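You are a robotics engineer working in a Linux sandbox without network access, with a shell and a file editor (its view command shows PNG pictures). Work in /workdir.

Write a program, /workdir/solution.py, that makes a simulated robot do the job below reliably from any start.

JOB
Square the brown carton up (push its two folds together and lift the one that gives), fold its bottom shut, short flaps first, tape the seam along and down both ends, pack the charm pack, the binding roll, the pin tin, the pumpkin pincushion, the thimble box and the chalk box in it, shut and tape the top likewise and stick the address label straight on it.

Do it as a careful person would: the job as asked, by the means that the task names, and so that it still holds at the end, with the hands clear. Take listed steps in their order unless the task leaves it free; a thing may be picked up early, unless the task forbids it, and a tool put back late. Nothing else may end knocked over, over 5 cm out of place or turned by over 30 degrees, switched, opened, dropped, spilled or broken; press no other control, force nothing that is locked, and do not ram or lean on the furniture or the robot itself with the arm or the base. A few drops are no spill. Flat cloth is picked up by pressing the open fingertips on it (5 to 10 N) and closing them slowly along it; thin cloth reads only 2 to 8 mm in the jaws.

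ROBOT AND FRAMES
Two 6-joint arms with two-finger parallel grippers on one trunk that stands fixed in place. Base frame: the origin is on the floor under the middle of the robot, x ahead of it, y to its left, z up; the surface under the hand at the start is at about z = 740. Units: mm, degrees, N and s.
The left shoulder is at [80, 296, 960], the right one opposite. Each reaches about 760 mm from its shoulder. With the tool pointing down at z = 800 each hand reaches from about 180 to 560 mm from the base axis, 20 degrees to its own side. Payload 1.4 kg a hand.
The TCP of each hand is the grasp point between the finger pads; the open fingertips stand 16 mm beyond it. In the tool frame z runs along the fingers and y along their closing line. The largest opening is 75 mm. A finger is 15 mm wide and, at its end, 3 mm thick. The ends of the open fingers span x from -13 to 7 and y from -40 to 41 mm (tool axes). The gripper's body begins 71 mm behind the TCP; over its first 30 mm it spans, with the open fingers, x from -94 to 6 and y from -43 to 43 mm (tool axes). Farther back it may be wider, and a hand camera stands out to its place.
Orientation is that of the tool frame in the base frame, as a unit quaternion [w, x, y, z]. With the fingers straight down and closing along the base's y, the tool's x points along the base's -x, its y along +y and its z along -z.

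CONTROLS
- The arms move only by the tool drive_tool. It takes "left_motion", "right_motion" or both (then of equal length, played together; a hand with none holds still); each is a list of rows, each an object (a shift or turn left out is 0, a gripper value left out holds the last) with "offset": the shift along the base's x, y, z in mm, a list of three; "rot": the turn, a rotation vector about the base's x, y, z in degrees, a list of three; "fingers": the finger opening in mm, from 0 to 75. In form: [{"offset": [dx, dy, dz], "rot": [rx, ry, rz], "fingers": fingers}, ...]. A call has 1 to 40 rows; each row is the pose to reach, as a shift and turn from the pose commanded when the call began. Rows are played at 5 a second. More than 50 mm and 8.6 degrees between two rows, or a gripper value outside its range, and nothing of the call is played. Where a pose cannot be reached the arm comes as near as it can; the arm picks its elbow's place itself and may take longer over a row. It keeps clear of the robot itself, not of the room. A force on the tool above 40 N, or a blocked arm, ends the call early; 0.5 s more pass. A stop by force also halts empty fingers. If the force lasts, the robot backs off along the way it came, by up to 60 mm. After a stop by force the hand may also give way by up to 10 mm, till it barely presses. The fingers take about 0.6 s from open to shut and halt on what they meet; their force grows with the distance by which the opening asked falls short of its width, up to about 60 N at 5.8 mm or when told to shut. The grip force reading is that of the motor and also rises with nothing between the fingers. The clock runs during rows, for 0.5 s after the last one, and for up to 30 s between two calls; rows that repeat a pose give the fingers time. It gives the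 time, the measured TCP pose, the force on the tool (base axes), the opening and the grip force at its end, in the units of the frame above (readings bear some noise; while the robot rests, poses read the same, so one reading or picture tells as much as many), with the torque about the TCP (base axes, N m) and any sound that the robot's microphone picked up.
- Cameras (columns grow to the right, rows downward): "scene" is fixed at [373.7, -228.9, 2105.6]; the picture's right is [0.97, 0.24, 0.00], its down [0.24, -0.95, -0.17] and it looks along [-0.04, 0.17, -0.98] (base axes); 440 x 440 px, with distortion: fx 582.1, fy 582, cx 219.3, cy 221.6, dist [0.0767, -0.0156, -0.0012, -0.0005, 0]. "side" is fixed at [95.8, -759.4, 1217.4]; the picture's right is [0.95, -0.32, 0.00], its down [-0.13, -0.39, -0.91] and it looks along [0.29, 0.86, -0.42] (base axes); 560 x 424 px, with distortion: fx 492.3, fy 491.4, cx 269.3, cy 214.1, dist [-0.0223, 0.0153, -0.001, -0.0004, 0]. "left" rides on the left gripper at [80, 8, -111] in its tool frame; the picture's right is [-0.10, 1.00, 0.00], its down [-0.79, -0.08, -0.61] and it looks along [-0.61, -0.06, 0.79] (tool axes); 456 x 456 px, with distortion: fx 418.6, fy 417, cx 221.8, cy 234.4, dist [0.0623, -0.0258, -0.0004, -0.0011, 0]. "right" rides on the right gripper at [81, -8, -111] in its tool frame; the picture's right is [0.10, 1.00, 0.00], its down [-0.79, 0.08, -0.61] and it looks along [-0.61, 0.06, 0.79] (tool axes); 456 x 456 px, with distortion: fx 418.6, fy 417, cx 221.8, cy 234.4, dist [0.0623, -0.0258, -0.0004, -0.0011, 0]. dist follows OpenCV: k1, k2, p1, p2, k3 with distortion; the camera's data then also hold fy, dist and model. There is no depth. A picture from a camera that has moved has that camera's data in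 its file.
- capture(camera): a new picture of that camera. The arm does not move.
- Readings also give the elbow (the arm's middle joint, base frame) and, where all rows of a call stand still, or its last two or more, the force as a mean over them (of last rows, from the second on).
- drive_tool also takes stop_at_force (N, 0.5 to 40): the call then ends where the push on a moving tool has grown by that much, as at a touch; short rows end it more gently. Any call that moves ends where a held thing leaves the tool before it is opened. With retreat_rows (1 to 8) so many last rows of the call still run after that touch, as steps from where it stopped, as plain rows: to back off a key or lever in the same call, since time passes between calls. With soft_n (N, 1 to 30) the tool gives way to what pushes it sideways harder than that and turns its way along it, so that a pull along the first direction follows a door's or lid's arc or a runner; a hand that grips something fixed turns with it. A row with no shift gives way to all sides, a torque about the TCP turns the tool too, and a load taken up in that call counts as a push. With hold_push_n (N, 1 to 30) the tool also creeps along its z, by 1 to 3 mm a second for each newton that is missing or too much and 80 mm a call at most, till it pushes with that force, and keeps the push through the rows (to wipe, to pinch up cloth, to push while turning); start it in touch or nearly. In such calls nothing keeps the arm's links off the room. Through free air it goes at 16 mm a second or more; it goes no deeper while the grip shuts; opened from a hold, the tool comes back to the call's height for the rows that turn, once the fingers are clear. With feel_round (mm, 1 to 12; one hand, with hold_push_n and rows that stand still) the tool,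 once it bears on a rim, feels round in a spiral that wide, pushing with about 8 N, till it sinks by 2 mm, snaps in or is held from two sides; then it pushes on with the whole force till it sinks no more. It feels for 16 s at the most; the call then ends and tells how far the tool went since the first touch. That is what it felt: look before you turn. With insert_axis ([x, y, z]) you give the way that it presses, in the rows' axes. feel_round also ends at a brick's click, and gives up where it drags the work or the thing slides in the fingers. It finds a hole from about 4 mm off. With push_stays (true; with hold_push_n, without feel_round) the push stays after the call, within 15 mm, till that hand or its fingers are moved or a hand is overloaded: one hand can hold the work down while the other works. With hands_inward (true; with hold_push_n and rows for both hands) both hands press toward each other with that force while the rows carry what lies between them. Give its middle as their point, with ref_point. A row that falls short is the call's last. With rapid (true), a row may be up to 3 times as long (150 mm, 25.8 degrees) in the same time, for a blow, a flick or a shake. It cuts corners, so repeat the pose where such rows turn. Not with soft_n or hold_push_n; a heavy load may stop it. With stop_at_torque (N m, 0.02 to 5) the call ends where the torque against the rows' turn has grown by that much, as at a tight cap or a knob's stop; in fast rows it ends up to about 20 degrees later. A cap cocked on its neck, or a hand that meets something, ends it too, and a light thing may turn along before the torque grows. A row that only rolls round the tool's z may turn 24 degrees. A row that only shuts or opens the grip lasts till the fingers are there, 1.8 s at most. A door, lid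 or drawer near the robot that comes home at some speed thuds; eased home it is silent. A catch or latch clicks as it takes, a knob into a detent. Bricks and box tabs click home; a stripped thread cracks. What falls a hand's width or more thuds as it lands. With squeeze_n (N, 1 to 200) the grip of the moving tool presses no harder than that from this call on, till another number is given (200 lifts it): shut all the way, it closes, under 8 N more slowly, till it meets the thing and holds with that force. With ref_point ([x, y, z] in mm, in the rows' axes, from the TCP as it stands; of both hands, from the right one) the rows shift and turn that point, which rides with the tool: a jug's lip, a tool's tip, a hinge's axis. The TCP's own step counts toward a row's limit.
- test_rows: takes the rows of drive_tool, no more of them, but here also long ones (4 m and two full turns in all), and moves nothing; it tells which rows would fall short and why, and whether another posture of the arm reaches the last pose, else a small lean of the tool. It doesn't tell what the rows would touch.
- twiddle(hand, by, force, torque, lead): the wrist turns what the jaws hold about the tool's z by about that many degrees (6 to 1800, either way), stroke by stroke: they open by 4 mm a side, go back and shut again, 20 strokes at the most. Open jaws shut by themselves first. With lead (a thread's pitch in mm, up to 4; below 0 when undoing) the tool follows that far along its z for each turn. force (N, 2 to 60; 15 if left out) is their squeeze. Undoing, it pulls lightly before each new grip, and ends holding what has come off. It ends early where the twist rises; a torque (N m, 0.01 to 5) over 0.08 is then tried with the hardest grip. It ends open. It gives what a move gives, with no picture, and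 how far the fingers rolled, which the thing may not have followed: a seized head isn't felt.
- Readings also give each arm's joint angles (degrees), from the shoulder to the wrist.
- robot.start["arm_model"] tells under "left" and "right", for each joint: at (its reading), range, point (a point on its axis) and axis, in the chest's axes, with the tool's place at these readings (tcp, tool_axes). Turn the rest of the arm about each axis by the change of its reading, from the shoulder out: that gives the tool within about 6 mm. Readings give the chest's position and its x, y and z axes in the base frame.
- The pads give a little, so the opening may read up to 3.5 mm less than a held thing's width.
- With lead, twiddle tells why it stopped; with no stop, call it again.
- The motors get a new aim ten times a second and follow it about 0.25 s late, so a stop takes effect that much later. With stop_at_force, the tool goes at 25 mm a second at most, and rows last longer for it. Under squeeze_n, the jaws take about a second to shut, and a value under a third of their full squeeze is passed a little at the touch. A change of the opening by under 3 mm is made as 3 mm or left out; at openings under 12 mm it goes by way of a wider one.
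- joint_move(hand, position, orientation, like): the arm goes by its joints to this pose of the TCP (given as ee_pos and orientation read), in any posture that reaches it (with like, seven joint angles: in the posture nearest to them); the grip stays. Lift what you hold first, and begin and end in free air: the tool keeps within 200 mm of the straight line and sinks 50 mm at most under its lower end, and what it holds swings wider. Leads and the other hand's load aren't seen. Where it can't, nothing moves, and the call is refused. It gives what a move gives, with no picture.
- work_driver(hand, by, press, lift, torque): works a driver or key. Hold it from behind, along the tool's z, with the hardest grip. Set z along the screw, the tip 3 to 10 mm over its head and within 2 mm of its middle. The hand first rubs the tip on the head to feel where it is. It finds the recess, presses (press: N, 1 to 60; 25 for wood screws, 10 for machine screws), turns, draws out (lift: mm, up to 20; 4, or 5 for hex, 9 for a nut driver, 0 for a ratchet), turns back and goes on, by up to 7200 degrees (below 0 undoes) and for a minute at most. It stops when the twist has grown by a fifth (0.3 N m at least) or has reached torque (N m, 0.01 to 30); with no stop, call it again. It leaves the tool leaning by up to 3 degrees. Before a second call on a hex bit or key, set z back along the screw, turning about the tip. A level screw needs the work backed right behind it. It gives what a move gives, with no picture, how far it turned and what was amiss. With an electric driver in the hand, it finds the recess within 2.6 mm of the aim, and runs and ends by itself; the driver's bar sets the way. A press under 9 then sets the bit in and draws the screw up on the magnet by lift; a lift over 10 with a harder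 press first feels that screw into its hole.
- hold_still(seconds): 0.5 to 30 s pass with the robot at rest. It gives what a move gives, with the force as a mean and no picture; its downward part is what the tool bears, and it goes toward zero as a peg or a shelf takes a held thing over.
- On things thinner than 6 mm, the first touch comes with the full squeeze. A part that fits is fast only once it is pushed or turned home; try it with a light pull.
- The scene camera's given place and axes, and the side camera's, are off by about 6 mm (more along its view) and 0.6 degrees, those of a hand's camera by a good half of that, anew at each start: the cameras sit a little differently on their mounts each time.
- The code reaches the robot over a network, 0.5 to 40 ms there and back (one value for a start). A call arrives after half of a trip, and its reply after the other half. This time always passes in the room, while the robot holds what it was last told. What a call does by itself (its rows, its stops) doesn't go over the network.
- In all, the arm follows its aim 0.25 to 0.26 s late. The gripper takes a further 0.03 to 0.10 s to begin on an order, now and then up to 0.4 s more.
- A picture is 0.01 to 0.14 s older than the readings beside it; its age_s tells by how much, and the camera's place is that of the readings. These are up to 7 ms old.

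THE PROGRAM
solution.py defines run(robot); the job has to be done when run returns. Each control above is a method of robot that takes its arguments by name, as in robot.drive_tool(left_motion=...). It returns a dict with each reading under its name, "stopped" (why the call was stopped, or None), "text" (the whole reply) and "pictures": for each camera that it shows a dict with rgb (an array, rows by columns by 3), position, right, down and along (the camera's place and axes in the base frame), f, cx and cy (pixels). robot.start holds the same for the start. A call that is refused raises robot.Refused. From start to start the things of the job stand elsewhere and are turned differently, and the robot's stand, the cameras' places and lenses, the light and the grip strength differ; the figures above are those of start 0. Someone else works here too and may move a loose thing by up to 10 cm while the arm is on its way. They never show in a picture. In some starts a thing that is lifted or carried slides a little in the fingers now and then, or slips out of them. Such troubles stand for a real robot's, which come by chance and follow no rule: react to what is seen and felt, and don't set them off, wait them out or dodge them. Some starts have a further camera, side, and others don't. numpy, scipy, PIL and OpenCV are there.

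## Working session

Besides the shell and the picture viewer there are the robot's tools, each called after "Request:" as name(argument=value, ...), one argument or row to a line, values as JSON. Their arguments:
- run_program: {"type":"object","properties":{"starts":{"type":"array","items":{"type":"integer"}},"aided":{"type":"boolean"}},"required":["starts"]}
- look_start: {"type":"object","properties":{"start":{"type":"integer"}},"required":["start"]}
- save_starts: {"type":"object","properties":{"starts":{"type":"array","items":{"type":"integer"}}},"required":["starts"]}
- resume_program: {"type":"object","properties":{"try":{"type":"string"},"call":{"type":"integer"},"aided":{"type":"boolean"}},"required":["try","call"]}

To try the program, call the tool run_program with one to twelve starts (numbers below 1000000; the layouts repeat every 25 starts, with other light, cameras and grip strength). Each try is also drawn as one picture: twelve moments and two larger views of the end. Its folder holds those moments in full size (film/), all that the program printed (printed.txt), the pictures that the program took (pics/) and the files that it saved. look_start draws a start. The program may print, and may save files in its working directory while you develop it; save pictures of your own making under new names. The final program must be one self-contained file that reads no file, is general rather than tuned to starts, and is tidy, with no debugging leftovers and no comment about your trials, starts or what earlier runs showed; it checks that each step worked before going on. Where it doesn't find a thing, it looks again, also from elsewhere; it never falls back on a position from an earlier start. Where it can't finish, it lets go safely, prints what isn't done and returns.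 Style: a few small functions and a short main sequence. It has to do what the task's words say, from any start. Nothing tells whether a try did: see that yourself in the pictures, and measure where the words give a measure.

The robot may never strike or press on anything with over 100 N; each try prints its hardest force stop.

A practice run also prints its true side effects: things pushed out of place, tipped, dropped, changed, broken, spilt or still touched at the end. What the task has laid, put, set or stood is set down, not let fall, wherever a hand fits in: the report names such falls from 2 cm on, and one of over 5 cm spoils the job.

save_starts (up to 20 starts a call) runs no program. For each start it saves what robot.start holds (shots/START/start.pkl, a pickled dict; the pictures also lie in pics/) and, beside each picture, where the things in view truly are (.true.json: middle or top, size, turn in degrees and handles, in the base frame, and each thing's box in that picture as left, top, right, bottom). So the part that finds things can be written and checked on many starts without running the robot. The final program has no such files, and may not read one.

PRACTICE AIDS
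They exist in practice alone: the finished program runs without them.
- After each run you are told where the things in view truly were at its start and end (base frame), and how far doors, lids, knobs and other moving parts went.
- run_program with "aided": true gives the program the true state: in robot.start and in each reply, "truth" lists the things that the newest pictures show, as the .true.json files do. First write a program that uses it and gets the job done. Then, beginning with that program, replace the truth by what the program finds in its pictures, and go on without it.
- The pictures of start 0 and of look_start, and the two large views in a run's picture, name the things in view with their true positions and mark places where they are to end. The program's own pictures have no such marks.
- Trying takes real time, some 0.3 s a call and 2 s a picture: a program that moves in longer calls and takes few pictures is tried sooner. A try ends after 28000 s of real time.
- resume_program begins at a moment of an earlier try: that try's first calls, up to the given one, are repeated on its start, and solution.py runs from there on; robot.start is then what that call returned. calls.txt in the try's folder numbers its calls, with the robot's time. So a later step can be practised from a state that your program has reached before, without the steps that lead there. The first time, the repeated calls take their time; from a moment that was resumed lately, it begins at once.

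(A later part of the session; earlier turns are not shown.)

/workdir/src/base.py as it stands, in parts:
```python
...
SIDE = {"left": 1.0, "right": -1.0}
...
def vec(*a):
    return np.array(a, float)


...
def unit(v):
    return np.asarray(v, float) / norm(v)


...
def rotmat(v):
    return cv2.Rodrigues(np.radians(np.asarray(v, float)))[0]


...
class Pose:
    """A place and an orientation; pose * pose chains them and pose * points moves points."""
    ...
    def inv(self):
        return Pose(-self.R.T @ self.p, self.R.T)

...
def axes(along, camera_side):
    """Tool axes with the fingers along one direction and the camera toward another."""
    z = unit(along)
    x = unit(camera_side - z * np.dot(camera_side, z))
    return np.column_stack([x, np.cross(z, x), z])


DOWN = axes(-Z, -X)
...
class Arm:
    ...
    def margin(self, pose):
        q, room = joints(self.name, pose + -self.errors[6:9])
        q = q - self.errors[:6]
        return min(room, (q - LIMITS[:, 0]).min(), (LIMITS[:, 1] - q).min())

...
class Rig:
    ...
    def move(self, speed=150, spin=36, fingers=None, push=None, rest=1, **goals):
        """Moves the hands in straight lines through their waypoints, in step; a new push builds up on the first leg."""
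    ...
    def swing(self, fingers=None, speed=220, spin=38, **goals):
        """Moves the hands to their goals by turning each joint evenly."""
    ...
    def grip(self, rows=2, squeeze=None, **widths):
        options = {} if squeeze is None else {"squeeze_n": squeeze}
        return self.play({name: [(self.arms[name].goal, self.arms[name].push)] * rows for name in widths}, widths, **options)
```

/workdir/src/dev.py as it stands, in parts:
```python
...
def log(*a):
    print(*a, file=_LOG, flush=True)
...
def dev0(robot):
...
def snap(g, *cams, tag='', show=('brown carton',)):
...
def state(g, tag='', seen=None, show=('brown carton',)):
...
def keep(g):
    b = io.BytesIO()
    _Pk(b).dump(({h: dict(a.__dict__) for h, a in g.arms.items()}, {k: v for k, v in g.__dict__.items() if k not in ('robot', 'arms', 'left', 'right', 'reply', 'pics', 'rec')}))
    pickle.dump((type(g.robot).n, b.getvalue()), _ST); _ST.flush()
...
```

```bash
cd /workdir && cat > exp/t1.py <<'E'

def run(robot):
    g = dev0(robot)
    RL = axes(vec(0,-.6,-1), -X)
    def atl(*p): return Pose(vec(*p) - RL @ vec(0,0,16), RL)
    gun0 = Pose((382,-363,769), rotmat(10*Z))
    hold = Pose((-85,-17,0), DOWN)
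    g.move(left=g.left.goal+60*Z)
    g.swing(left=atl(352,30,930), right=gun0*hold+140*Z, fingers=dict(left=0,right=55))
    g.move(right=gun0*hold+2*Z, speed=100); state(g,'at')
    g.grip(rows=4,right=0); state(g,'gripped')
    g.right.load=(3.5, hold.inv()*vec(20,-5,0))
    g.move(right=gun0*hold+60*Z, speed=60); snap(g,'side','right',tag='lifted')
    g.move(left=atl(352,30,888)); g.move(left=atl(352,30,888),push=dict(left=-8*Z)); state(g,'hold')
    roller=vec(141,-50,0); g.right.point=hold.inv()*roller
    def gun(x,y,a,z=815):
        R=rotmat(a*Z); return Pose(vec(x,y,z)-R@roller,R)*hold
    g.move(right=[gun(480,-260,40,830),gun(400,-200,75),gun(310,-170,110)]); snap(g,'side',tag='near')
    g.move(right=gun(310,-142,110),speed=40); state(g,'touch')
    g.move(right=gun(310,-142,110),push=dict(right=3*Y)); snap(g,'side',tag='press')
    for x in (325,340,355,370,385):
        g.move(right=gun(x,-143,110),push=dict(right=3*Y),speed=40); state(g,'x%d'%x)
    snap(g,'side')
    g.move(right=gun(420,-175,110),speed=40); snap(g,'side','scene',tag='away')
    for a in (80,50,20,0,-20):
        g.move(right=gun(420,-175,a),speed=60); snap(g,'side',tag='a%d'%a)
    keep(g)
E
./mk exp/t1.py @012:33
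```

```text
runs/012_start0
```

Request:
resume_program(
  try="012_start0",
  call=33,
  aided=true,
)

```text
start 0: the program ran to its end; ended at 147 s after 33 calls; force stops 0; side effects: order carton back is still touched; order gun is still touched; order carton back bottom is still touched; order carton right bottom is still touched; picture: runs/013_start0/film.png
truly, at the start (base frame, mm): brown carton middle [348.0, -25.0, 742.0], turned -90.0 degrees; charm pack middle [253.0, 155.0, 752.0], turned -90.0 degrees; brown carton inside top [303.0, -25.0, 813.0], turned -90.0 degrees; binding roll middle [266.0, 282.0, 759.0], turned 173.0 degrees; pin tin middle [343.0, 155.0, 750.0], turned -90.0 degrees; pumpkin pincushion middle [458.0, 222.0, 756.0], turned -61.0 degrees; thimble box middle [541.0, 300.0, 756.0], turned -100.0 degrees; chalk box middle [433.0, 312.0, 750.0], turned -172.0 degrees; address label middle [531.0, 205.0, 815.0], turned -90.0 degrees; brown carton left bottom flap middle [266.0, 5.0, 748.0], turned to 0.0 degrees (shut 90.0, open 0.0); brown carton front bottom flap middle [262.0, -25.0, 742.0], turned to 0.0 degrees (shut 90.0, open 0.0); brown carton left wall middle [348.0, 5.0, 748.0], turned to 2.0 degrees (shut 90.0, open 0.0); brown carton back bottom flap middle [262.0, -165.0, 751.0], turned to 0.0 degrees (shut 90.0, open 0.0); brown carton left top flap middle [430.0, 5.0, 748.0], turned to 0.0 degrees (shut 90.0, open 0.0); brown carton back wall middle [348.0, -165.0, 751.0], turned to 178.0 degrees (shut 90.0, open 0.0); brown carton front top flap middle [434.0, -25.0, 742.0], turned to 0.0 degrees (shut 90.0, open 0.0)
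truly, at the end (base frame, mm): brown carton middle [361.0, -17.0, 742.0], turned -88.0 degrees; charm pack middle [253.0, 161.0, 752.0], turned -90.0 degrees; binding roll middle [266.0, 282.0, 759.0], turned 173.0 degrees; pin tin middle [343.0, 155.0, 750.0], turned -90.0 degrees; pumpkin pincushion middle [458.0, 222.0, 756.0], turned -61.0 degrees; thimble box middle [541.0, 300.0, 756.0], turned -100.0 degrees; chalk box middle [433.0, 312.0, 750.0], turned -172.0 degrees; address label middle [531.0, 205.0, 815.0], turned -90.0 degrees; brown carton back wall middle [360.0, 2.0, 884.0], turned to 82.0 degrees (shut 90.0, open 0.0); brown carton right bottom flap middle [283.0, -104.0, 812.0], turned to 14.2 degrees (shut 90.0, open 0.0); brown carton left wall middle [356.0, 94.0, 813.0], turned to 98.0 degrees (shut 90.0, open 0.0); brown carton back bottom flap middle [274.0, -1.0, 885.0], turned to -1.7 degrees (shut 90.0, open 0.0); red tape gun middle [311.0, -162.0, 810.0], turned -24.0 degrees; brown carton back top flap middle [446.0, 6.0, 884.0], turned to 0.0 degrees (shut 90.0, open 0.0); brown carton left bottom flap middle [274.0, 90.0, 813.0], turned to 1.0 degrees (shut 90.0, open 0.0); brown carton left top flap middle [438.0, 97.0, 813.0], turned to 1.3 degrees (shut 90.0, open 0.0)
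truly, parts that move: brown carton left bottom flap turns from 90 (shut) to 0 (open) degrees: 0 at the start, 0 to 1 on the way, 1 at the end; brown carton front bottom flap turns from 90 (shut) to 0 (open) degrees: 0 at the start, 0 to 0.1 on the way, 0.1 at the end; brown carton left wall turns from 90 (shut) to 0 (open) degrees: 2 at the start, 2 to 106.8 on the way, 98 at the end; brown carton back bottom flap turns from 90 (shut) to 0 (open) degrees: 0 at the start, -1.7 to 0 on the way, -1.7 at the end; brown carton left top flap turns from 90 (shut) to 0 (open) degrees: 0 at the start, 0 to 4 on the way, 1.3 at the end; brown carton back wall turns from 90 (shut) to 0 (open) degrees: 178 at the start, 45 to 178 on the way, 82 at the end; brown carton front top flap turns from 90 (shut) to 0 (open) degrees: 0 at the start, 0 to 0.9 on the way, 0.9 at the end; brown carton right wall turns from 90 (shut) to 0 (open) degrees: 2 at the start, 2 to 135 on the way, 87.1 at the end
```

```bash
cd /workdir && ./show 4 0.8
```

```text
runs/013_start0/
#36 at l [351  40 944] e[-1  2  0] F[0 1 0] w0 | r [ 303 -395  771] e[2 0 0] F[ 1 -1  2] w55 
       carton[352 -23 742] y-93 t0 BB=0 BT=0 BW=92 LB=1 LT=1 LW=87
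#37 gripped l [351  40 944] e[-1  2  0] F[-1  1 -1] w0 | r [ 302 -395  770] e[ 1  0 -1] F[1 0 1] w22 
       carton[352 -23 742] y-93 t0 BB=0 BT=0 BW=92 LB=1 LT=1 LW=87
#40 lifted l [351  40 944] e[-1  2  0] F[-1 -1  0] w0 | r [ 299 -394  826] e[-2  1 -3] F[ 0  0 -5] w22 
       carton[352 -23 742] y-93 t0 BB=0 BT=0 BW=92 LB=1 LT=1 LW=87
#42 hold l [353  39 903] e[1 0 1] F[ 2 -1 10] w0 | r [ 299 -394  827] e[-2  1 -2] F[-1  0 -5] w22 
       carton[352 -23 742] y-93 t0 BB=0 BT=0 BW=93 LB=1 LT=1 LW=86
#44 near l [352  39 902] e[0 0 1] F[-1 -1  8] w0 | r [ 355 -393  816] e[-2  0  1] F[ 0  1 -5] w22 
       carton[352 -23 742] y-93 t0 BB=0 BT=0 BW=93 LB=1 LT=1 LW=86
#45 touch l [352  39 902] e[0 0 1] F[ 0 -1  9] w0 | r [ 356 -367  815] e[ 0 -1  0] F[-2  0 -5] w22 
       carton[352 -23 742] y-93 t0 BB=0 BT=0 BW=93 LB=1 LT=1 LW=86
#47 press l [352  39 902] e[0 1 1] F[-1  0  8] w0 | r [ 356 -361  813] e[-1  4 -2] F[-1 -2 -4] w22 
       carton[352 -23 742] y-93 t0 BB=0 BT=0 BW=93 LB=1 LT=1 LW=87
#48 x325 l [352  39 902] e[0 1 1] F[0 0 9] w0 | r [ 370 -362  814] e[-1  5 -1] F[ 0 -2 -4] w22 
       carton[352 -23 742] y-93 t0 BB=0 BT=0 BW=93 LB=1 LT=1 LW=87
#49 x340 l [352  39 902] e[0 1 1] F[ 1  0 10] w0 | r [ 385 -362  814] e[-1  4 -1] F[ 0 -2 -4] w22 
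       carton[352 -23 742] y-93 t0 BB=0 BT=0 BW=93 LB=1 LT=1 LW=87
#50 x355 l [352  39 902] e[0 1 1] F[ 0  0 10] w0 | r [ 399 -363  815] e[-2  4  0] F[ 1 -3 -4] w22 
       carton[352 -23 742] y-93 t0 BB=0 BT=0 BW=93 LB=1 LT=1 LW=87
#51 x370 l [352  39 902] e[0 1 1] F[ 0 -1 10] w0 | r [ 415 -363  814] e[-1  4 -1] F[-2 -2 -4] w22 
       carton[352 -22 742] y-93 t0 BB=0 BT=0 BW=93 LB=1 LT=1 LW=87
#52 x385 l [352  39 902] e[0 1 1] F[0 1 9] w0 | r [ 430 -363  814] e[-1  3 -1] F[-2 -3 -4] w22 
       carton[352 -22 742] y-93 t0 BB=0 BT=0 BW=92 LB=1 LT=1 LW=87
#53  l [352  39 902] e[0 1 1] F[0 1 9] w0 | r [ 430 -363  814] e[-1  3 -1] F[-2 -3 -4] w22 
       carton[352 -22 742] y-93 t0 BB=0 BT=0 BW=92 LB=1 LT=1 LW=87
#56 away l [352  39 902] e[0 1 1] F[0 1 9] w0 | r [ 466 -398  816] e[0 1 1] F[ 1  0 -4] w22 
       carton[352 -22 742] y-93 t0 BB=0 BT=0 BW=92 LB=1 LT=1 LW=87 RW=87
#58 a80 l [352  39 902] e[0 1 1] F[0 0 8] w0 | r [ 347 -391  812] e[-1  0 -3] F[ 0  1 -4] w22 
       carton[352 -22 742] y-93 t0 BB=0 BT=0 BW=92 LB=1 LT=1 LW=87
#60 a50 l [352  39 902] e[0 1 1] F[-1  0  9] w0 | r [ 249 -329  814] e[ 0 -2 -1] F[ 1 -1 -3] w22 
       carton[352 -22 742] y-93 t0 BB=0 BT=0 BW=92 LB=1 LT=1 LW=87 RW=87
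#62 a20 l [351  43 903] e[-1  5  1] F[ 0  2 11] w0 | r [ 227 -252  820] e[ 31 -31   5] F[ 9 -9 -3] w22 
       carton[352 -22 742] y-92 t0 BB=0 BT=0 BW=90 LB=1 LT=1 LW=89 RB=0
#64 a0 l [354  52 903] e[ 2 14  1] F[ 1  5 14] w0 | r [ 227 -201  816] e[ 33 -59   1] F[ 10 -18  -2] w22 
       carton[359 -19 742] y-89 t0 BB=0 BT=0 BW=87 LB=1 LT=1 LW=92 RB=0
#66 a-20 l [353  64 902] e[ 1 26  0] F[ 0 10 16] w0 | r [ 224 -141  810] e[  5 -75  -5] F[  2 -17  -1] w22 
       carton[361 -17 742] y-88 t0 BB=-1 BT=0 BW=82 LB=1 LT=1 LW=98 RB=14
```

View /workdir/v/a.png

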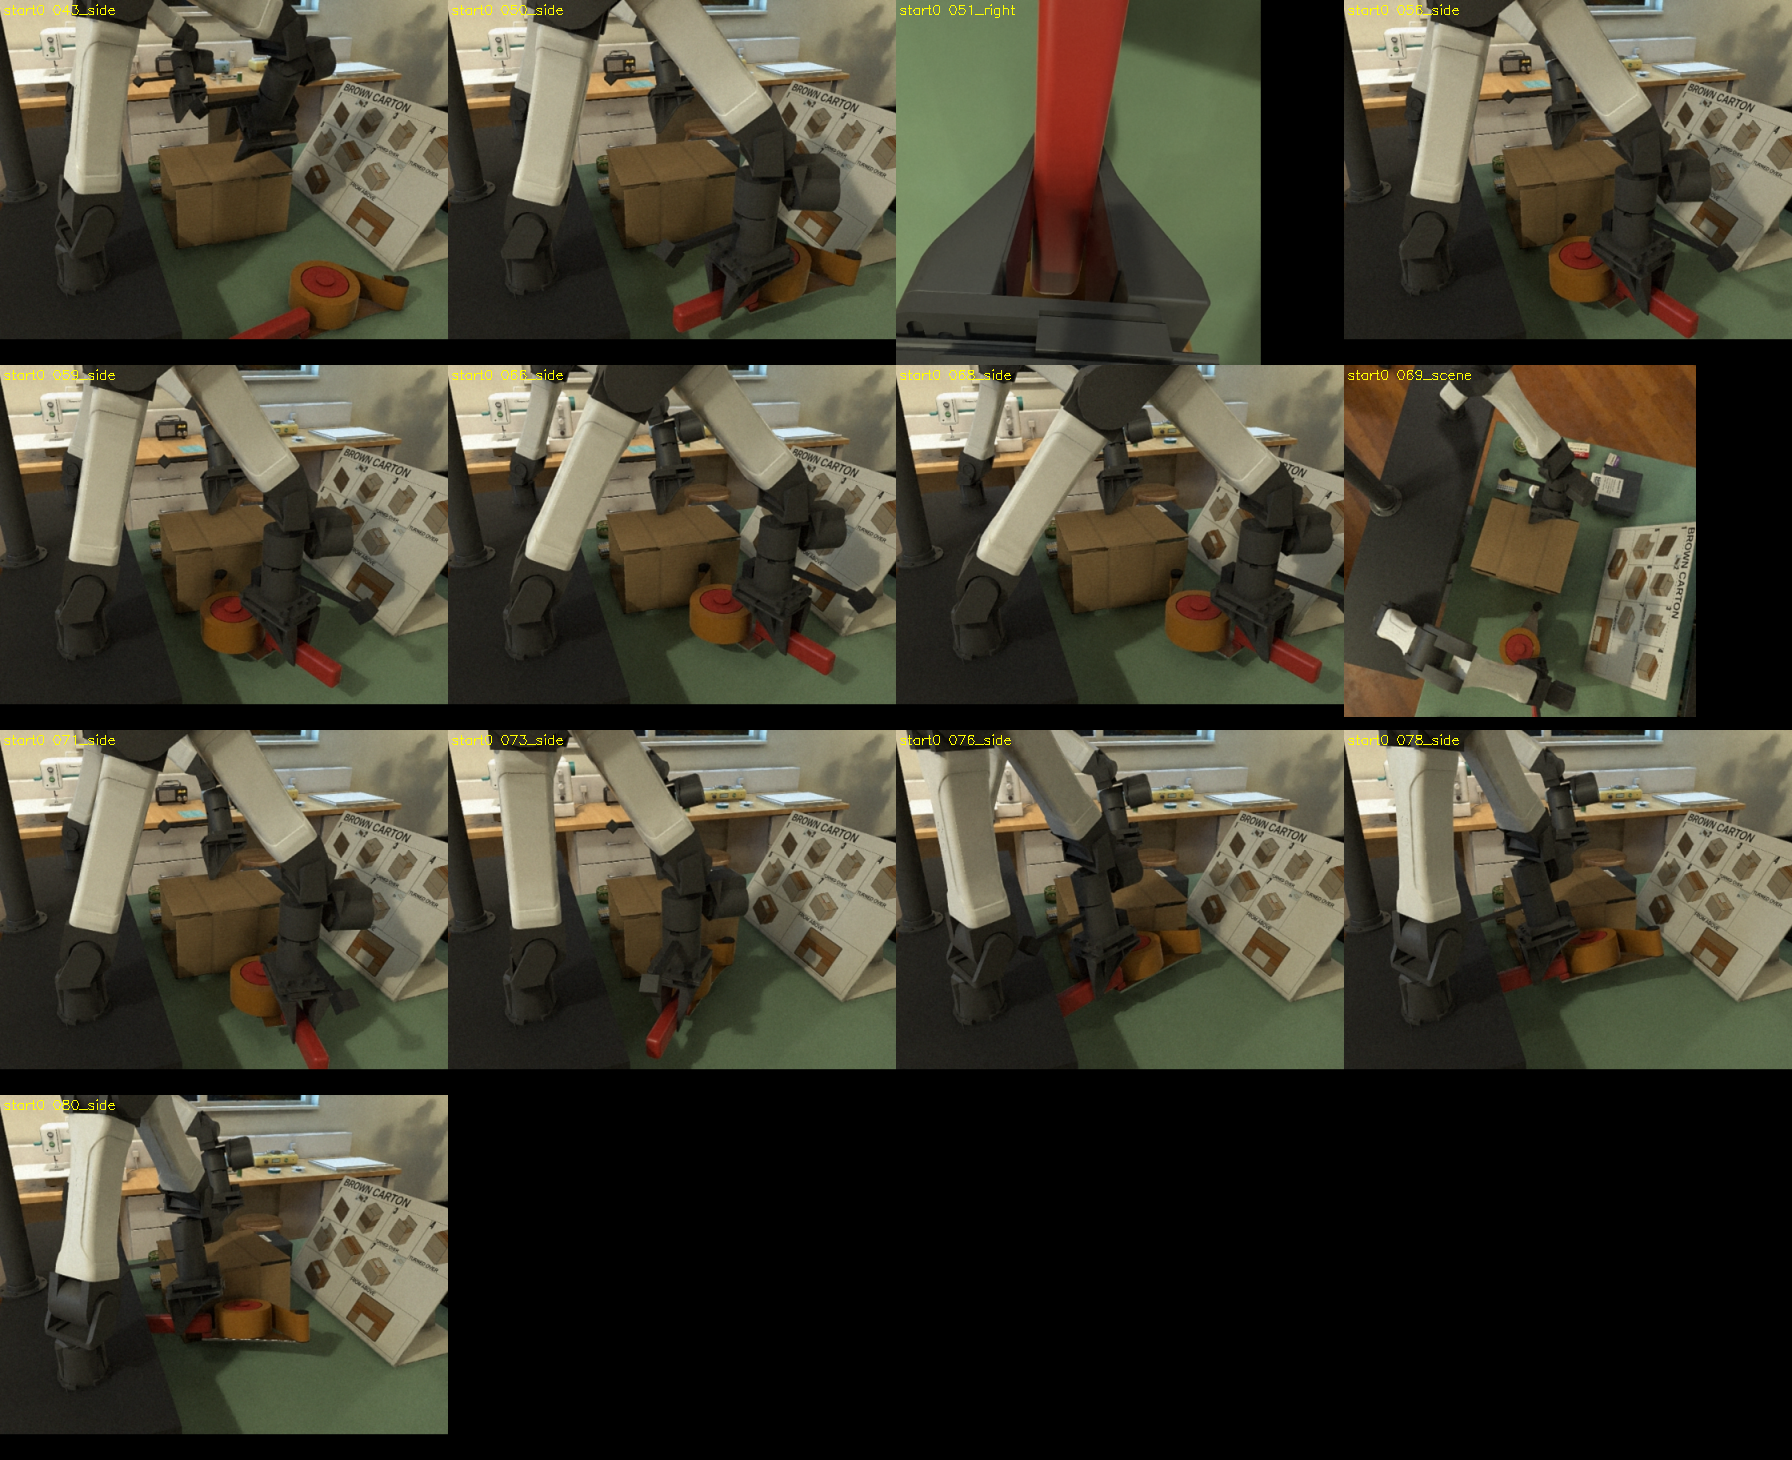

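```bash
cd /workdir && python3 -c "
import cv2,numpy as np
R='runs/013_start0/pics/'
a=[cv2.resize(cv2.imread(R+n)[y:y+140,x:x+160],None,fx=4,fy=4,interpolation=cv2.INTER_CUBIC) for n,x,y in (('059_side.png',200,220),('066_side.png',240,210),('043_side.png',370,300),('080_side.png',250,230))]
im=np.vstack([np.hstack(a[:2]),np.hstack(a[2:])]); cv2.imwrite('v/a.png',(255*(im/255)**.6).astype('uint8'))"
```

```text
Traceback (most recent call last):
  File "<string>", line 5, in <module>
    im=np.vstack([np.hstack(a[:2]),np.hstack(a[2:])]); cv2.imwrite('v/a.png',(255*(im/255)**.6).astype('uint8'))
                                   ~~~~~~~~~^^^^^^^
    return _nx.concatenate(arrs, 1, dtype=dtype, casting=casting)
           ~~~~~~~~~~~~~~~^^^^^^^^^^^^^^^^^^^^^^^^^^^^^^^^^^^^^^^
ValueError: all the input array dimensions except for the concatenation axis must match exactly, but along dimension 0, the array at index 0 has size 496 and the array at index 1 has size 560
```

View /workdir/v/a.png

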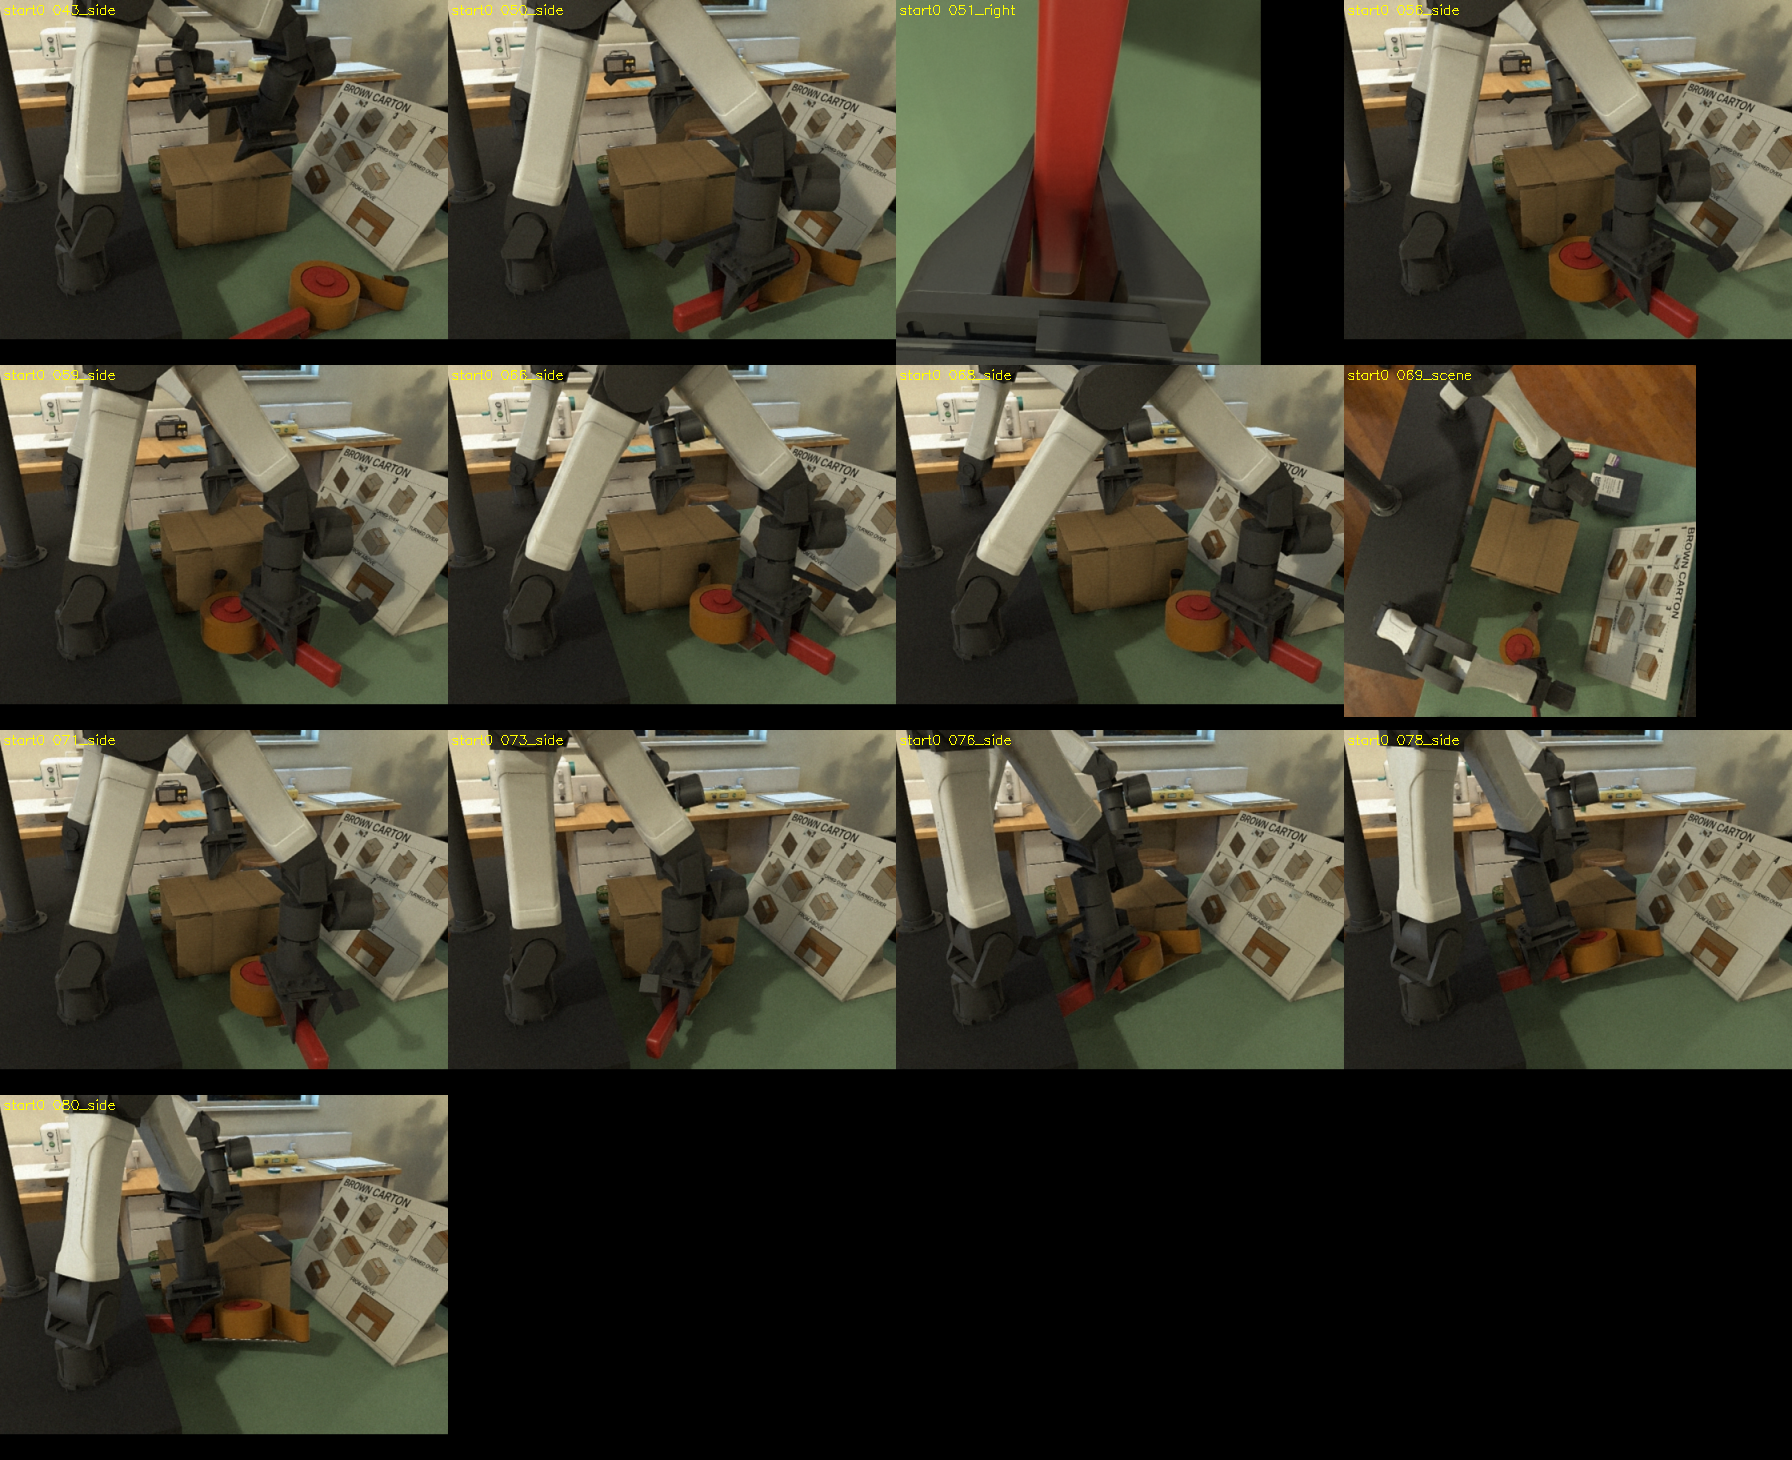

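```bash
cd /workdir && cat > exp/t2.py <<'E'

def run(robot):
    g = dev0(robot)
    hold = Pose((-85,-17,0), DOWN); roller=vec(141,-50,0)
    def gun(x,y,a,z=815):
        R=rotmat(a*Z); return Pose(vec(x,y,z)-R@roller,R)*hold
    L=g.left.goal
    g.move(right=gun(315,-138,100),speed=40); state(g,'touch')
    f=9
    g.move(left=L,right=gun(315,-138,100),push=dict(right=f*Y,left=vec(0,-f/2,-16))); snap(g,'side',tag='press')
    for x in (330,350,385):
        g.move(right=gun(x,-139,100),push=dict(right=f*Y),speed=40); state(g,'x%d'%x)
    snap(g,'side')
    g.move(left=L,right=gun(385,-139,100),push=dict(left=vec(0,0,-16)))
    g.move(right=gun(430,-170,100),speed=40); snap(g,'side',tag='away')
    g.move(right=gun(430,-220,100),speed=40); snap(g,'side',tag='away')
    keep(g)
E
./mk exp/t2.py @013:44
cat > crop <<'E'
#!/usr/bin/env python3
# crop glob x y w h scale cols : crops of the newest run's pictures -> v/a.png
import sys,glob,os,cv2,numpy as np
os.chdir('/workdir'); R=sorted(glob.glob('runs/*/'),key=os.path.getmtime)[-1]
x,y,w,h=map(int,sys.argv[2:6]); s=float(sys.argv[6]); c=int(sys.argv[7]); skip=int(sys.argv[8]) if len(sys.argv)>8 else 1
o=[]
for f in sorted(glob.glob(R+'pics/'+sys.argv[1]+'.png'))[skip:]:
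    i=cv2.resize(cv2.imread(f)[y:y+h,x:x+w],None,fx=s,fy=s,interpolation=cv2.INTER_CUBIC if s>1 else cv2.INTER_AREA); i=(255*(i/255)**.7).astype('uint8')
    cv2.putText(i,f.split('/')[-1][:-4],(3,12),0,.4,(0,255,255)); o.append(i)
while len(o)%c:o.append(o[0]*0)
cv2.imwrite('v/a.png',np.vstack([np.hstack(o[i:i+c]) for i in range(0,len(o),c)]))
E
chmod +x crop; cat > lg <<'E'
#!/bin/bash
cd /workdir; R=$(ls -dt runs/*/ | head -1); echo $R; cat $R/log.txt
E
chmod +x lg
```

```text
runs/013_start0
```

Request:
resume_program(
  try="013_start0",
  call=44,
  aided=true,
)

```text
start 0: the program ran to its end; ended at 137 s after 12 calls; force stops 0; side effects: order carton back is still touched; order gun is still touched; picture: runs/014_start0/film.png
truly, at the start (base frame, mm): brown carton middle [348.0, -25.0, 742.0], turned -90.0 degrees; charm pack middle [253.0, 155.0, 752.0], turned -90.0 degrees; brown carton inside top [303.0, -25.0, 813.0], turned -90.0 degrees; binding roll middle [266.0, 282.0, 759.0], turned 173.0 degrees; pin tin middle [343.0, 155.0, 750.0], turned -90.0 degrees; pumpkin pincushion middle [458.0, 222.0, 756.0], turned -61.0 degrees; thimble box middle [541.0, 300.0, 756.0], turned -100.0 degrees; chalk box middle [433.0, 312.0, 750.0], turned -172.0 degrees; address label middle [531.0, 205.0, 815.0], turned -90.0 degrees; brown carton left bottom flap middle [266.0, 5.0, 748.0], turned to 0.0 degrees (shut 90.0, open 0.0); brown carton front bottom flap middle [262.0, -25.0, 742.0], turned to 0.0 degrees (shut 90.0, open 0.0); brown carton left wall middle [348.0, 5.0, 748.0], turned to 2.0 degrees (shut 90.0, open 0.0); brown carton back bottom flap middle [262.0, -165.0, 751.0], turned to 0.0 degrees (shut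 90.0, open 0.0); brown carton left top flap middle [430.0, 5.0, 748.0], turned to 0.0 degrees (shut 90.0, open 0.0); brown carton back wall middle [348.0, -165.0, 751.0], turned to 178.0 degrees (shut 90.0, open 0.0); brown carton front top flap middle [434.0, -25.0, 742.0], turned to 0.0 degrees (shut 90.0, open 0.0)
truly, at the end (base frame, mm): brown carton middle [358.0, -13.0, 742.0], turned -88.0 degrees; charm pack middle [253.0, 161.0, 752.0], turned -90.0 degrees; binding roll middle [266.0, 282.0, 759.0], turned 173.0 degrees; pin tin middle [343.0, 155.0, 750.0], turned -90.0 degrees; pumpkin pincushion middle [458.0, 222.0, 756.0], turned -61.0 degrees; thimble box middle [541.0, 300.0, 756.0], turned -100.0 degrees; chalk box middle [433.0, 312.0, 750.0], turned -172.0 degrees; address label middle [531.0, 205.0, 815.0], turned -90.0 degrees; brown carton back wall middle [358.0, -28.0, 885.0], turned to 96.0 degrees (shut 90.0, open 0.0); brown carton left wall middle [354.0, 81.0, 813.0], turned to 84.0 degrees (shut 90.0, open 0.0); brown carton back bottom flap middle [272.0, -31.0, 885.0], turned to 0.0 degrees (shut 90.0, open 0.0); red tape gun middle [407.0, -370.0, 813.0], turned 100.0 degrees; brown carton back top flap middle [445.0, -24.0, 885.0], turned to 0.0 degrees (shut 90.0, open 0.0); brown carton left bottom flap middle [272.0, 77.0, 813.0], turned to 1.0 degrees (shut 90.0, open 0.0); brown carton left top flap middle [436.0, 83.0, 813.0], turned to 1.3 degrees (shut 90.0, open 0.0); swift arm middle [368.0, -543.0, 748.0], turned 0.0 degrees
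truly, parts that move: brown carton left bottom flap turns from 90 (shut) to 0 (open) degrees: 0 at the start, 0 to 1 on the way, 1 at the end; brown carton front bottom flap turns from 90 (shut) to 0 (open) degrees: 0 at the start, 0 to 0 on the way, 0 at the end; brown carton left wall turns from 90 (shut) to 0 (open) degrees: 2 at the start, 2 to 87.7 on the way, 84 at the end; brown carton back bottom flap turns from 90 (shut) to 0 (open) degrees: 0 at the start, 0 to 0 on the way, 0 at the end; brown carton left top flap turns from 90 (shut) to 0 (open) degrees: 0 at the start, 0 to 1.3 on the way, 1.3 at the end; brown carton back wall turns from 90 (shut) to 0 (open) degrees: 178 at the start, 92.3 to 178 on the way, 96 at the end; brown carton front top flap turns from 90 (shut) to 0 (open) degrees: 0 at the start, 0 to 0 on the way, 0 at the end; brown carton back top flap turns from 90 (shut) to 0 (open) degrees: 0 at the start, 0 to 0 on the way, 0 at the end
```

```bash
cd /workdir && ./lg && ./crop '*side' 190 160 240 200 2 2
```

```text
runs/014_start0/
#45 touch l [352  39 902] e[0 0 1] F[ 0 -1  9] w0 | r [ 321 -368  814] e[ 0 -1 -1] F[ 1  0 -4] w22 
       carton[352 -23 742] y-93 t0 BB=0 BT=0 BW=93 LB=1 LT=1 LW=86 RW=86
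#47 press l [350  37 901] e[-2 -1 -1] F[ 0  5 17] w0 | r [ 320 -364  813] e[-1  2 -2] F[  1 -10  -6] w22 
       carton[352 -23 742] y-93 t0 BB=0 BT=0 BW=92 LB=1 LT=1 LW=87 RW=87
#48 x330 l [350  38 901] e[-2 -1 -1] F[ 1  4 17] w0 | r [ 330 -364  813] e[-6  3 -2] F[  0 -10  -4] w22 
       carton[352 -22 742] y-93 t0 BB=0 BT=0 BW=92 LB=1 LT=1 LW=87 RW=87
#49 x350 l [350  38 901] e[-2  0 -1] F[ 1  4 19] w0 | r [ 350 -365  813] e[-7  3 -2] F[ -2 -10  -4] w22 
       carton[352 -22 742] y-93 t0 BB=0 BT=0 BW=92 LB=1 LT=1 LW=87 RW=87
#50 x385 l [352  38 901] e[ 0  0 -1] F[ 0  3 15] w0 | r [ 391 -360  813] e[-1  7 -2] F[ 0 -7 -5] w22 
       carton[358 -14 742] y-88 t0 BB=0 BT=0 BW=95 LB=1 LT=1 LW=84 RW=84
#51  l [352  38 901] e[ 0  0 -1] F[ 0  3 15] w0 | r [ 391 -360  813] e[-1  7 -2] F[ 0 -7 -5] w22 
       carton[358 -14 742] y-88 t0 BB=0 BT=0 BW=95 LB=1 LT=1 LW=84 RW=84
#54 away l [351  40 900] e[-1  1 -1] F[ 1  0 16] w0 | r [ 435 -398  816] e[-2  0  1] F[-2  0 -4] w22 
       carton[358 -14 742] y-88 t0 BB=0 BT=0 BW=95 LB=1 LT=1 LW=84
#56 away l [351  40 900] e[-1  1 -1] F[ 1  0 16] w0 | r [ 436 -448  815] e[-1  0  0] F[-1  0 -3] w22 
       carton[358 -13 742] y-88 t0 BB=0 BT=0 BW=96 LB=1 LT=1 LW=84
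```

View /workdir/v/a.png

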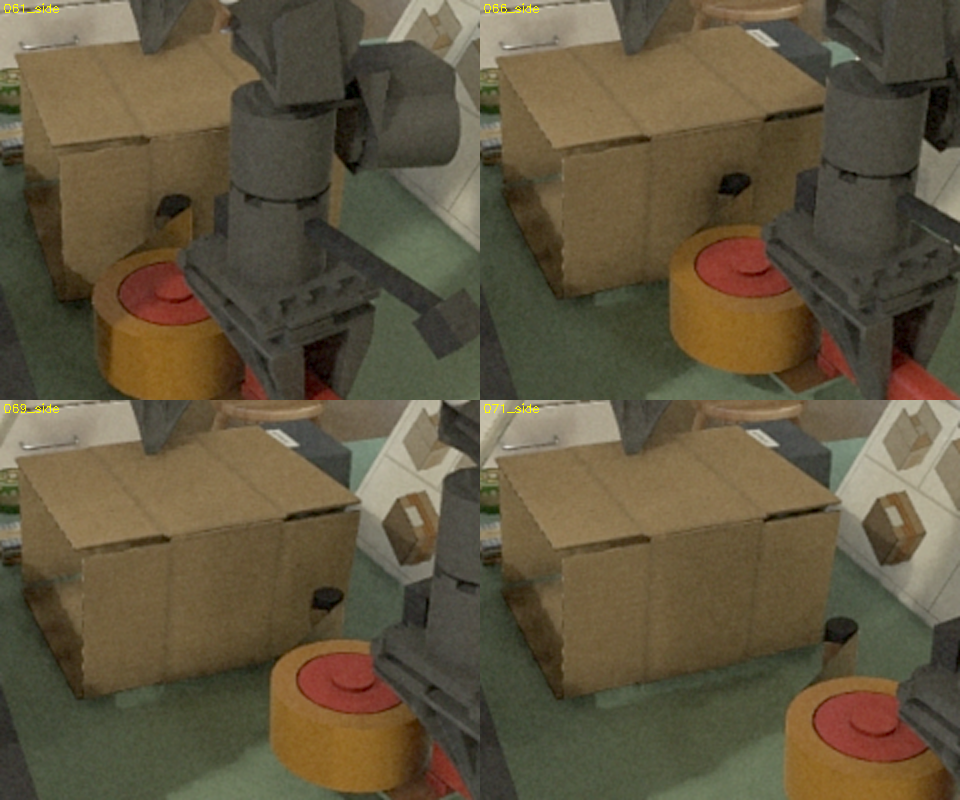

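```bash
cd /workdir && cat >> src/dev.py <<'E'
def looking(hand, target, direction, far, side=-X):
    """tool pose whose camera looks along direction at target; the fingers are opposite to side"""
    R = axes(direction, side) @ rotmat(52 * Y)
    return Pose(np.array(target) - unit(direction) * far - R @ vec(80, 8 * SIDE[hand], -111), R)
E
cat > exp/t3.py <<'E'

def run(robot):
    g = dev0(robot)
    hold = Pose((-85,-17,0), DOWN); roller=vec(141,-50,0)
    def gun(x,y,a,z=815):
        R=rotmat(a*Z); return Pose(vec(x,y,z)-R@roller,R)*hold
    g.move(left=g.left.goal+vec(0,100,120),right=g.right.goal+vec(0,0,140),fingers=dict(left=75))
    g.move(right=gun(380,-20,70,950))
    for d,s in (((0,-.3,-1),-Y),((0,-1,-1),-Z),((0,-1,-.2),-Z),((1,-.6,-.3),-Z),((1,-.3,-1),-X),((.2,-.1,-1),-X)):
        best=max((g.left.margin(p),k,p) for k in range(0,360,15) for p in [looking('left',(375,-30,955),vec(*d),190,rotmat(unit(d)*k)@X)] if (p*vec(-94,0,-60))[2]>1000 or (p*vec(-94,0,-60))[1]>120)
        log(best[:2],best[2].p)
        if best[0]>0 and best[2].p[2]>930:
            g.move(left=g.left.goal+vec(0,50,30)); g.swing(left=best[2]+vec(0,50,30)); g.move(left=best[2]); snap(g,'left',show=('red tape gun',))
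    keep(g)
E
sed -i 's/rotmat(52 \* Y)/rotmat(26 * Y)/' src/dev.py
./mk exp/t3.py @013:44
```

```text
runs/013_start0
```

Request:
resume_program(
  try="013_start0",
  call=44,
  aided=true,
)

```text
start 0: the program ran to its end; ended at 159 s after 26 calls; force stops 0; side effects: order gun is still touched; picture: runs/015_start0/film.png
truly, at the start (base frame, mm): brown carton middle [348.0, -25.0, 742.0], turned -90.0 degrees; charm pack middle [253.0, 155.0, 752.0], turned -90.0 degrees; brown carton inside top [303.0, -25.0, 813.0], turned -90.0 degrees; binding roll middle [266.0, 282.0, 759.0], turned 173.0 degrees; pin tin middle [343.0, 155.0, 750.0], turned -90.0 degrees; pumpkin pincushion middle [458.0, 222.0, 756.0], turned -61.0 degrees; thimble box middle [541.0, 300.0, 756.0], turned -100.0 degrees; chalk box middle [433.0, 312.0, 750.0], turned -172.0 degrees; address label middle [531.0, 205.0, 815.0], turned -90.0 degrees; brown carton left bottom flap middle [266.0, 5.0, 748.0], turned to 0.0 degrees (shut 90.0, open 0.0); brown carton front bottom flap middle [262.0, -25.0, 742.0], turned to 0.0 degrees (shut 90.0, open 0.0); brown carton left wall middle [348.0, 5.0, 748.0], turned to 2.0 degrees (shut 90.0, open 0.0); brown carton back bottom flap middle [262.0, -165.0, 751.0], turned to 0.0 degrees (shut 90.0, open 0.0); brown carton left top flap middle [430.0, 5.0, 748.0], turned to 0.0 degrees (shut 90.0, open 0.0); brown carton back wall middle [348.0, -165.0, 751.0], turned to 178.0 degrees (shut 90.0, open 0.0); brown carton front top flap middle [434.0, -25.0, 742.0], turned to 0.0 degrees (shut 90.0, open 0.0)
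truly, at the end (base frame, mm): charm pack middle [253.0, 161.0, 752.0], turned -90.0 degrees; binding roll middle [266.0, 282.0, 759.0], turned 173.0 degrees; pin tin middle [343.0, 155.0, 750.0], turned -90.0 degrees; thimble box middle [541.0, 300.0, 756.0], turned -100.0 degrees; chalk box middle [433.0, 312.0, 750.0], turned -172.0 degrees; address label middle [531.0, 205.0, 815.0], turned -90.0 degrees; red tape gun middle [284.0, -142.0, 944.0], turned 70.0 degrees; brown carton back wall middle [357.0, -23.0, 885.0], turned to 92.3 degrees (shut 90.0, open 0.0); brown carton back top flap middle [443.0, -21.0, 885.0], turned to 0.0 degrees (shut 90.0, open 0.0); brown carton right bottom flap middle [276.0, -123.0, 813.0], turned to -0.0 degrees (shut 90.0, open 0.0); brown carton back bottom flap middle [270.0, -24.0, 885.0], turned to 0.0 degrees (shut 90.0, open 0.0); brown carton right wall middle [359.0, -122.0, 814.0], turned to 87.7 degrees (shut 90.0, open 0.0); brown carton left wall middle [355.0, 82.0, 814.0], turned to 87.7 degrees (shut 90.0, open 0.0); brown carton left top flap middle [437.0, 83.0, 814.0], turned to 1.3 degrees (shut 90.0, open 0.0); brown carton right top flap middle [441.0, -120.0, 813.0], turned to -0.0 degrees (shut 90.0, open 0.0); brown carton left bottom flap middle [272.0, 80.0, 814.0], turned to 1.0 degrees (shut 90.0, open 0.0)
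truly, parts that move: brown carton left bottom flap turns from 90 (shut) to 0 (open) degrees: 0 at the start, 0 to 1 on the way, 1 at the end; brown carton front bottom flap turns from 90 (shut) to 0 (open) degrees: 0 at the start, 0 to 0 on the way, 0 at the end; brown carton left wall turns from 90 (shut) to 0 (open) degrees: 2 at the start, 2 to 87.7 on the way, 87.7 at the end; brown carton back bottom flap turns from 90 (shut) to 0 (open) degrees: 0 at the start, 0 to 0 on the way, 0 at the end; brown carton left top flap turns from 90 (shut) to 0 (open) degrees: 0 at the start, 0 to 1.3 on the way, 1.3 at the end; brown carton back wall turns from 90 (shut) to 0 (open) degrees: 178 at the start, 92.3 to 178 on the way, 92.3 at the end; brown carton front top flap turns from 90 (shut) to 0 (open) degrees: 0 at the start, 0 to 0 on the way, 0 at the end; brown carton back top flap turns from 90 (shut) to 0 (open) degrees: 0 at the start, 0 to 0 on the way, 0 at the end
```

```bash
cd /workdir && ./lg && ./crop '*left' 60 0 340 300 1.3 3
```

```text
runs/015_start0/
(np.float64(23.838425688451508), 330) [ 350.9  -18.6 1009.2]
#50  l [ 350  -17 1009] e[-1  2  0] F[ 0  1 -1] w75 | r [ 272 -222  949] e[ 0 -1 -1] F[ 0  0 -5] w22 
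       BB=0 BT=0 BW=92 LB=1 LT=1 LW=87 RB=0 RW=87 gun[ 284 -139  945] y70 t1
(np.float64(42.41543499706515), 315) [ 352.9    1.4 1001.6]
#54  l [ 351    4 1000] e[-1  2 -2] F[-1  1 -1] w75 | r [ 272 -222  949] e[ 0 -1 -1] F[ 0 -1 -4] w22 
       BB=0 BT=0 BW=92 LB=1 LT=1 LW=87 RB=0 RW=87 gun[ 284 -139  945] y70 t1
(np.float64(51.55339396069317), 285) [361.3  20.1 985.8]
#58  l [362  20 988] e[0 0 2] F[0 0 0] w75 | r [ 272 -222  949] e[ 0 -1 -1] F[-1  0 -4] w22 
       BB=0 BT=0 BW=92 LB=1 LT=1 LW=87 RB=0 RW=87 gun[ 284 -139  945] y70 t1
(np.float64(60.37664249662551), 255) [328.2 -14.8 990. ]
#62  l [328 -12 989] e[ 0  3 -1] F[0 1 0] w75 | r [ 271 -225  949] e[-1 -4 -1] F[ 0 -1 -3] w22 
       BB=0 BT=0 BW=92 LB=1 LT=1 LW=87 RB=0 RW=87 gun[ 284 -142  944] y70 t3
(np.float64(47.910519393794715), 150) [ 354.3   -9.3 1007.8]
#66  l [ 354   -8 1009] e[0 1 1] F[0 1 0] w75 | r [ 271 -225  950] e[-1 -4  0] F[ 0  0 -4] w22 
       BB=0 BT=0 BW=92 LB=1 LT=1 LW=87 RB=0 RW=87 gun[ 284 -142  944] y70 t2
(np.float64(25.181572622663715), 120) [ 382.4   -8.2 1010.8]
#70  l [ 382   -8 1014] e[0 0 3] F[1 0 0] w75 | r [ 271 -225  950] e[-1 -4  0] F[-1 -1 -5] w22 
       BB=0 BT=0 BW=92 LT=1 LW=87 RB=0 RT=0 RW=87 gun[ 284 -142  944] y70 t2
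```

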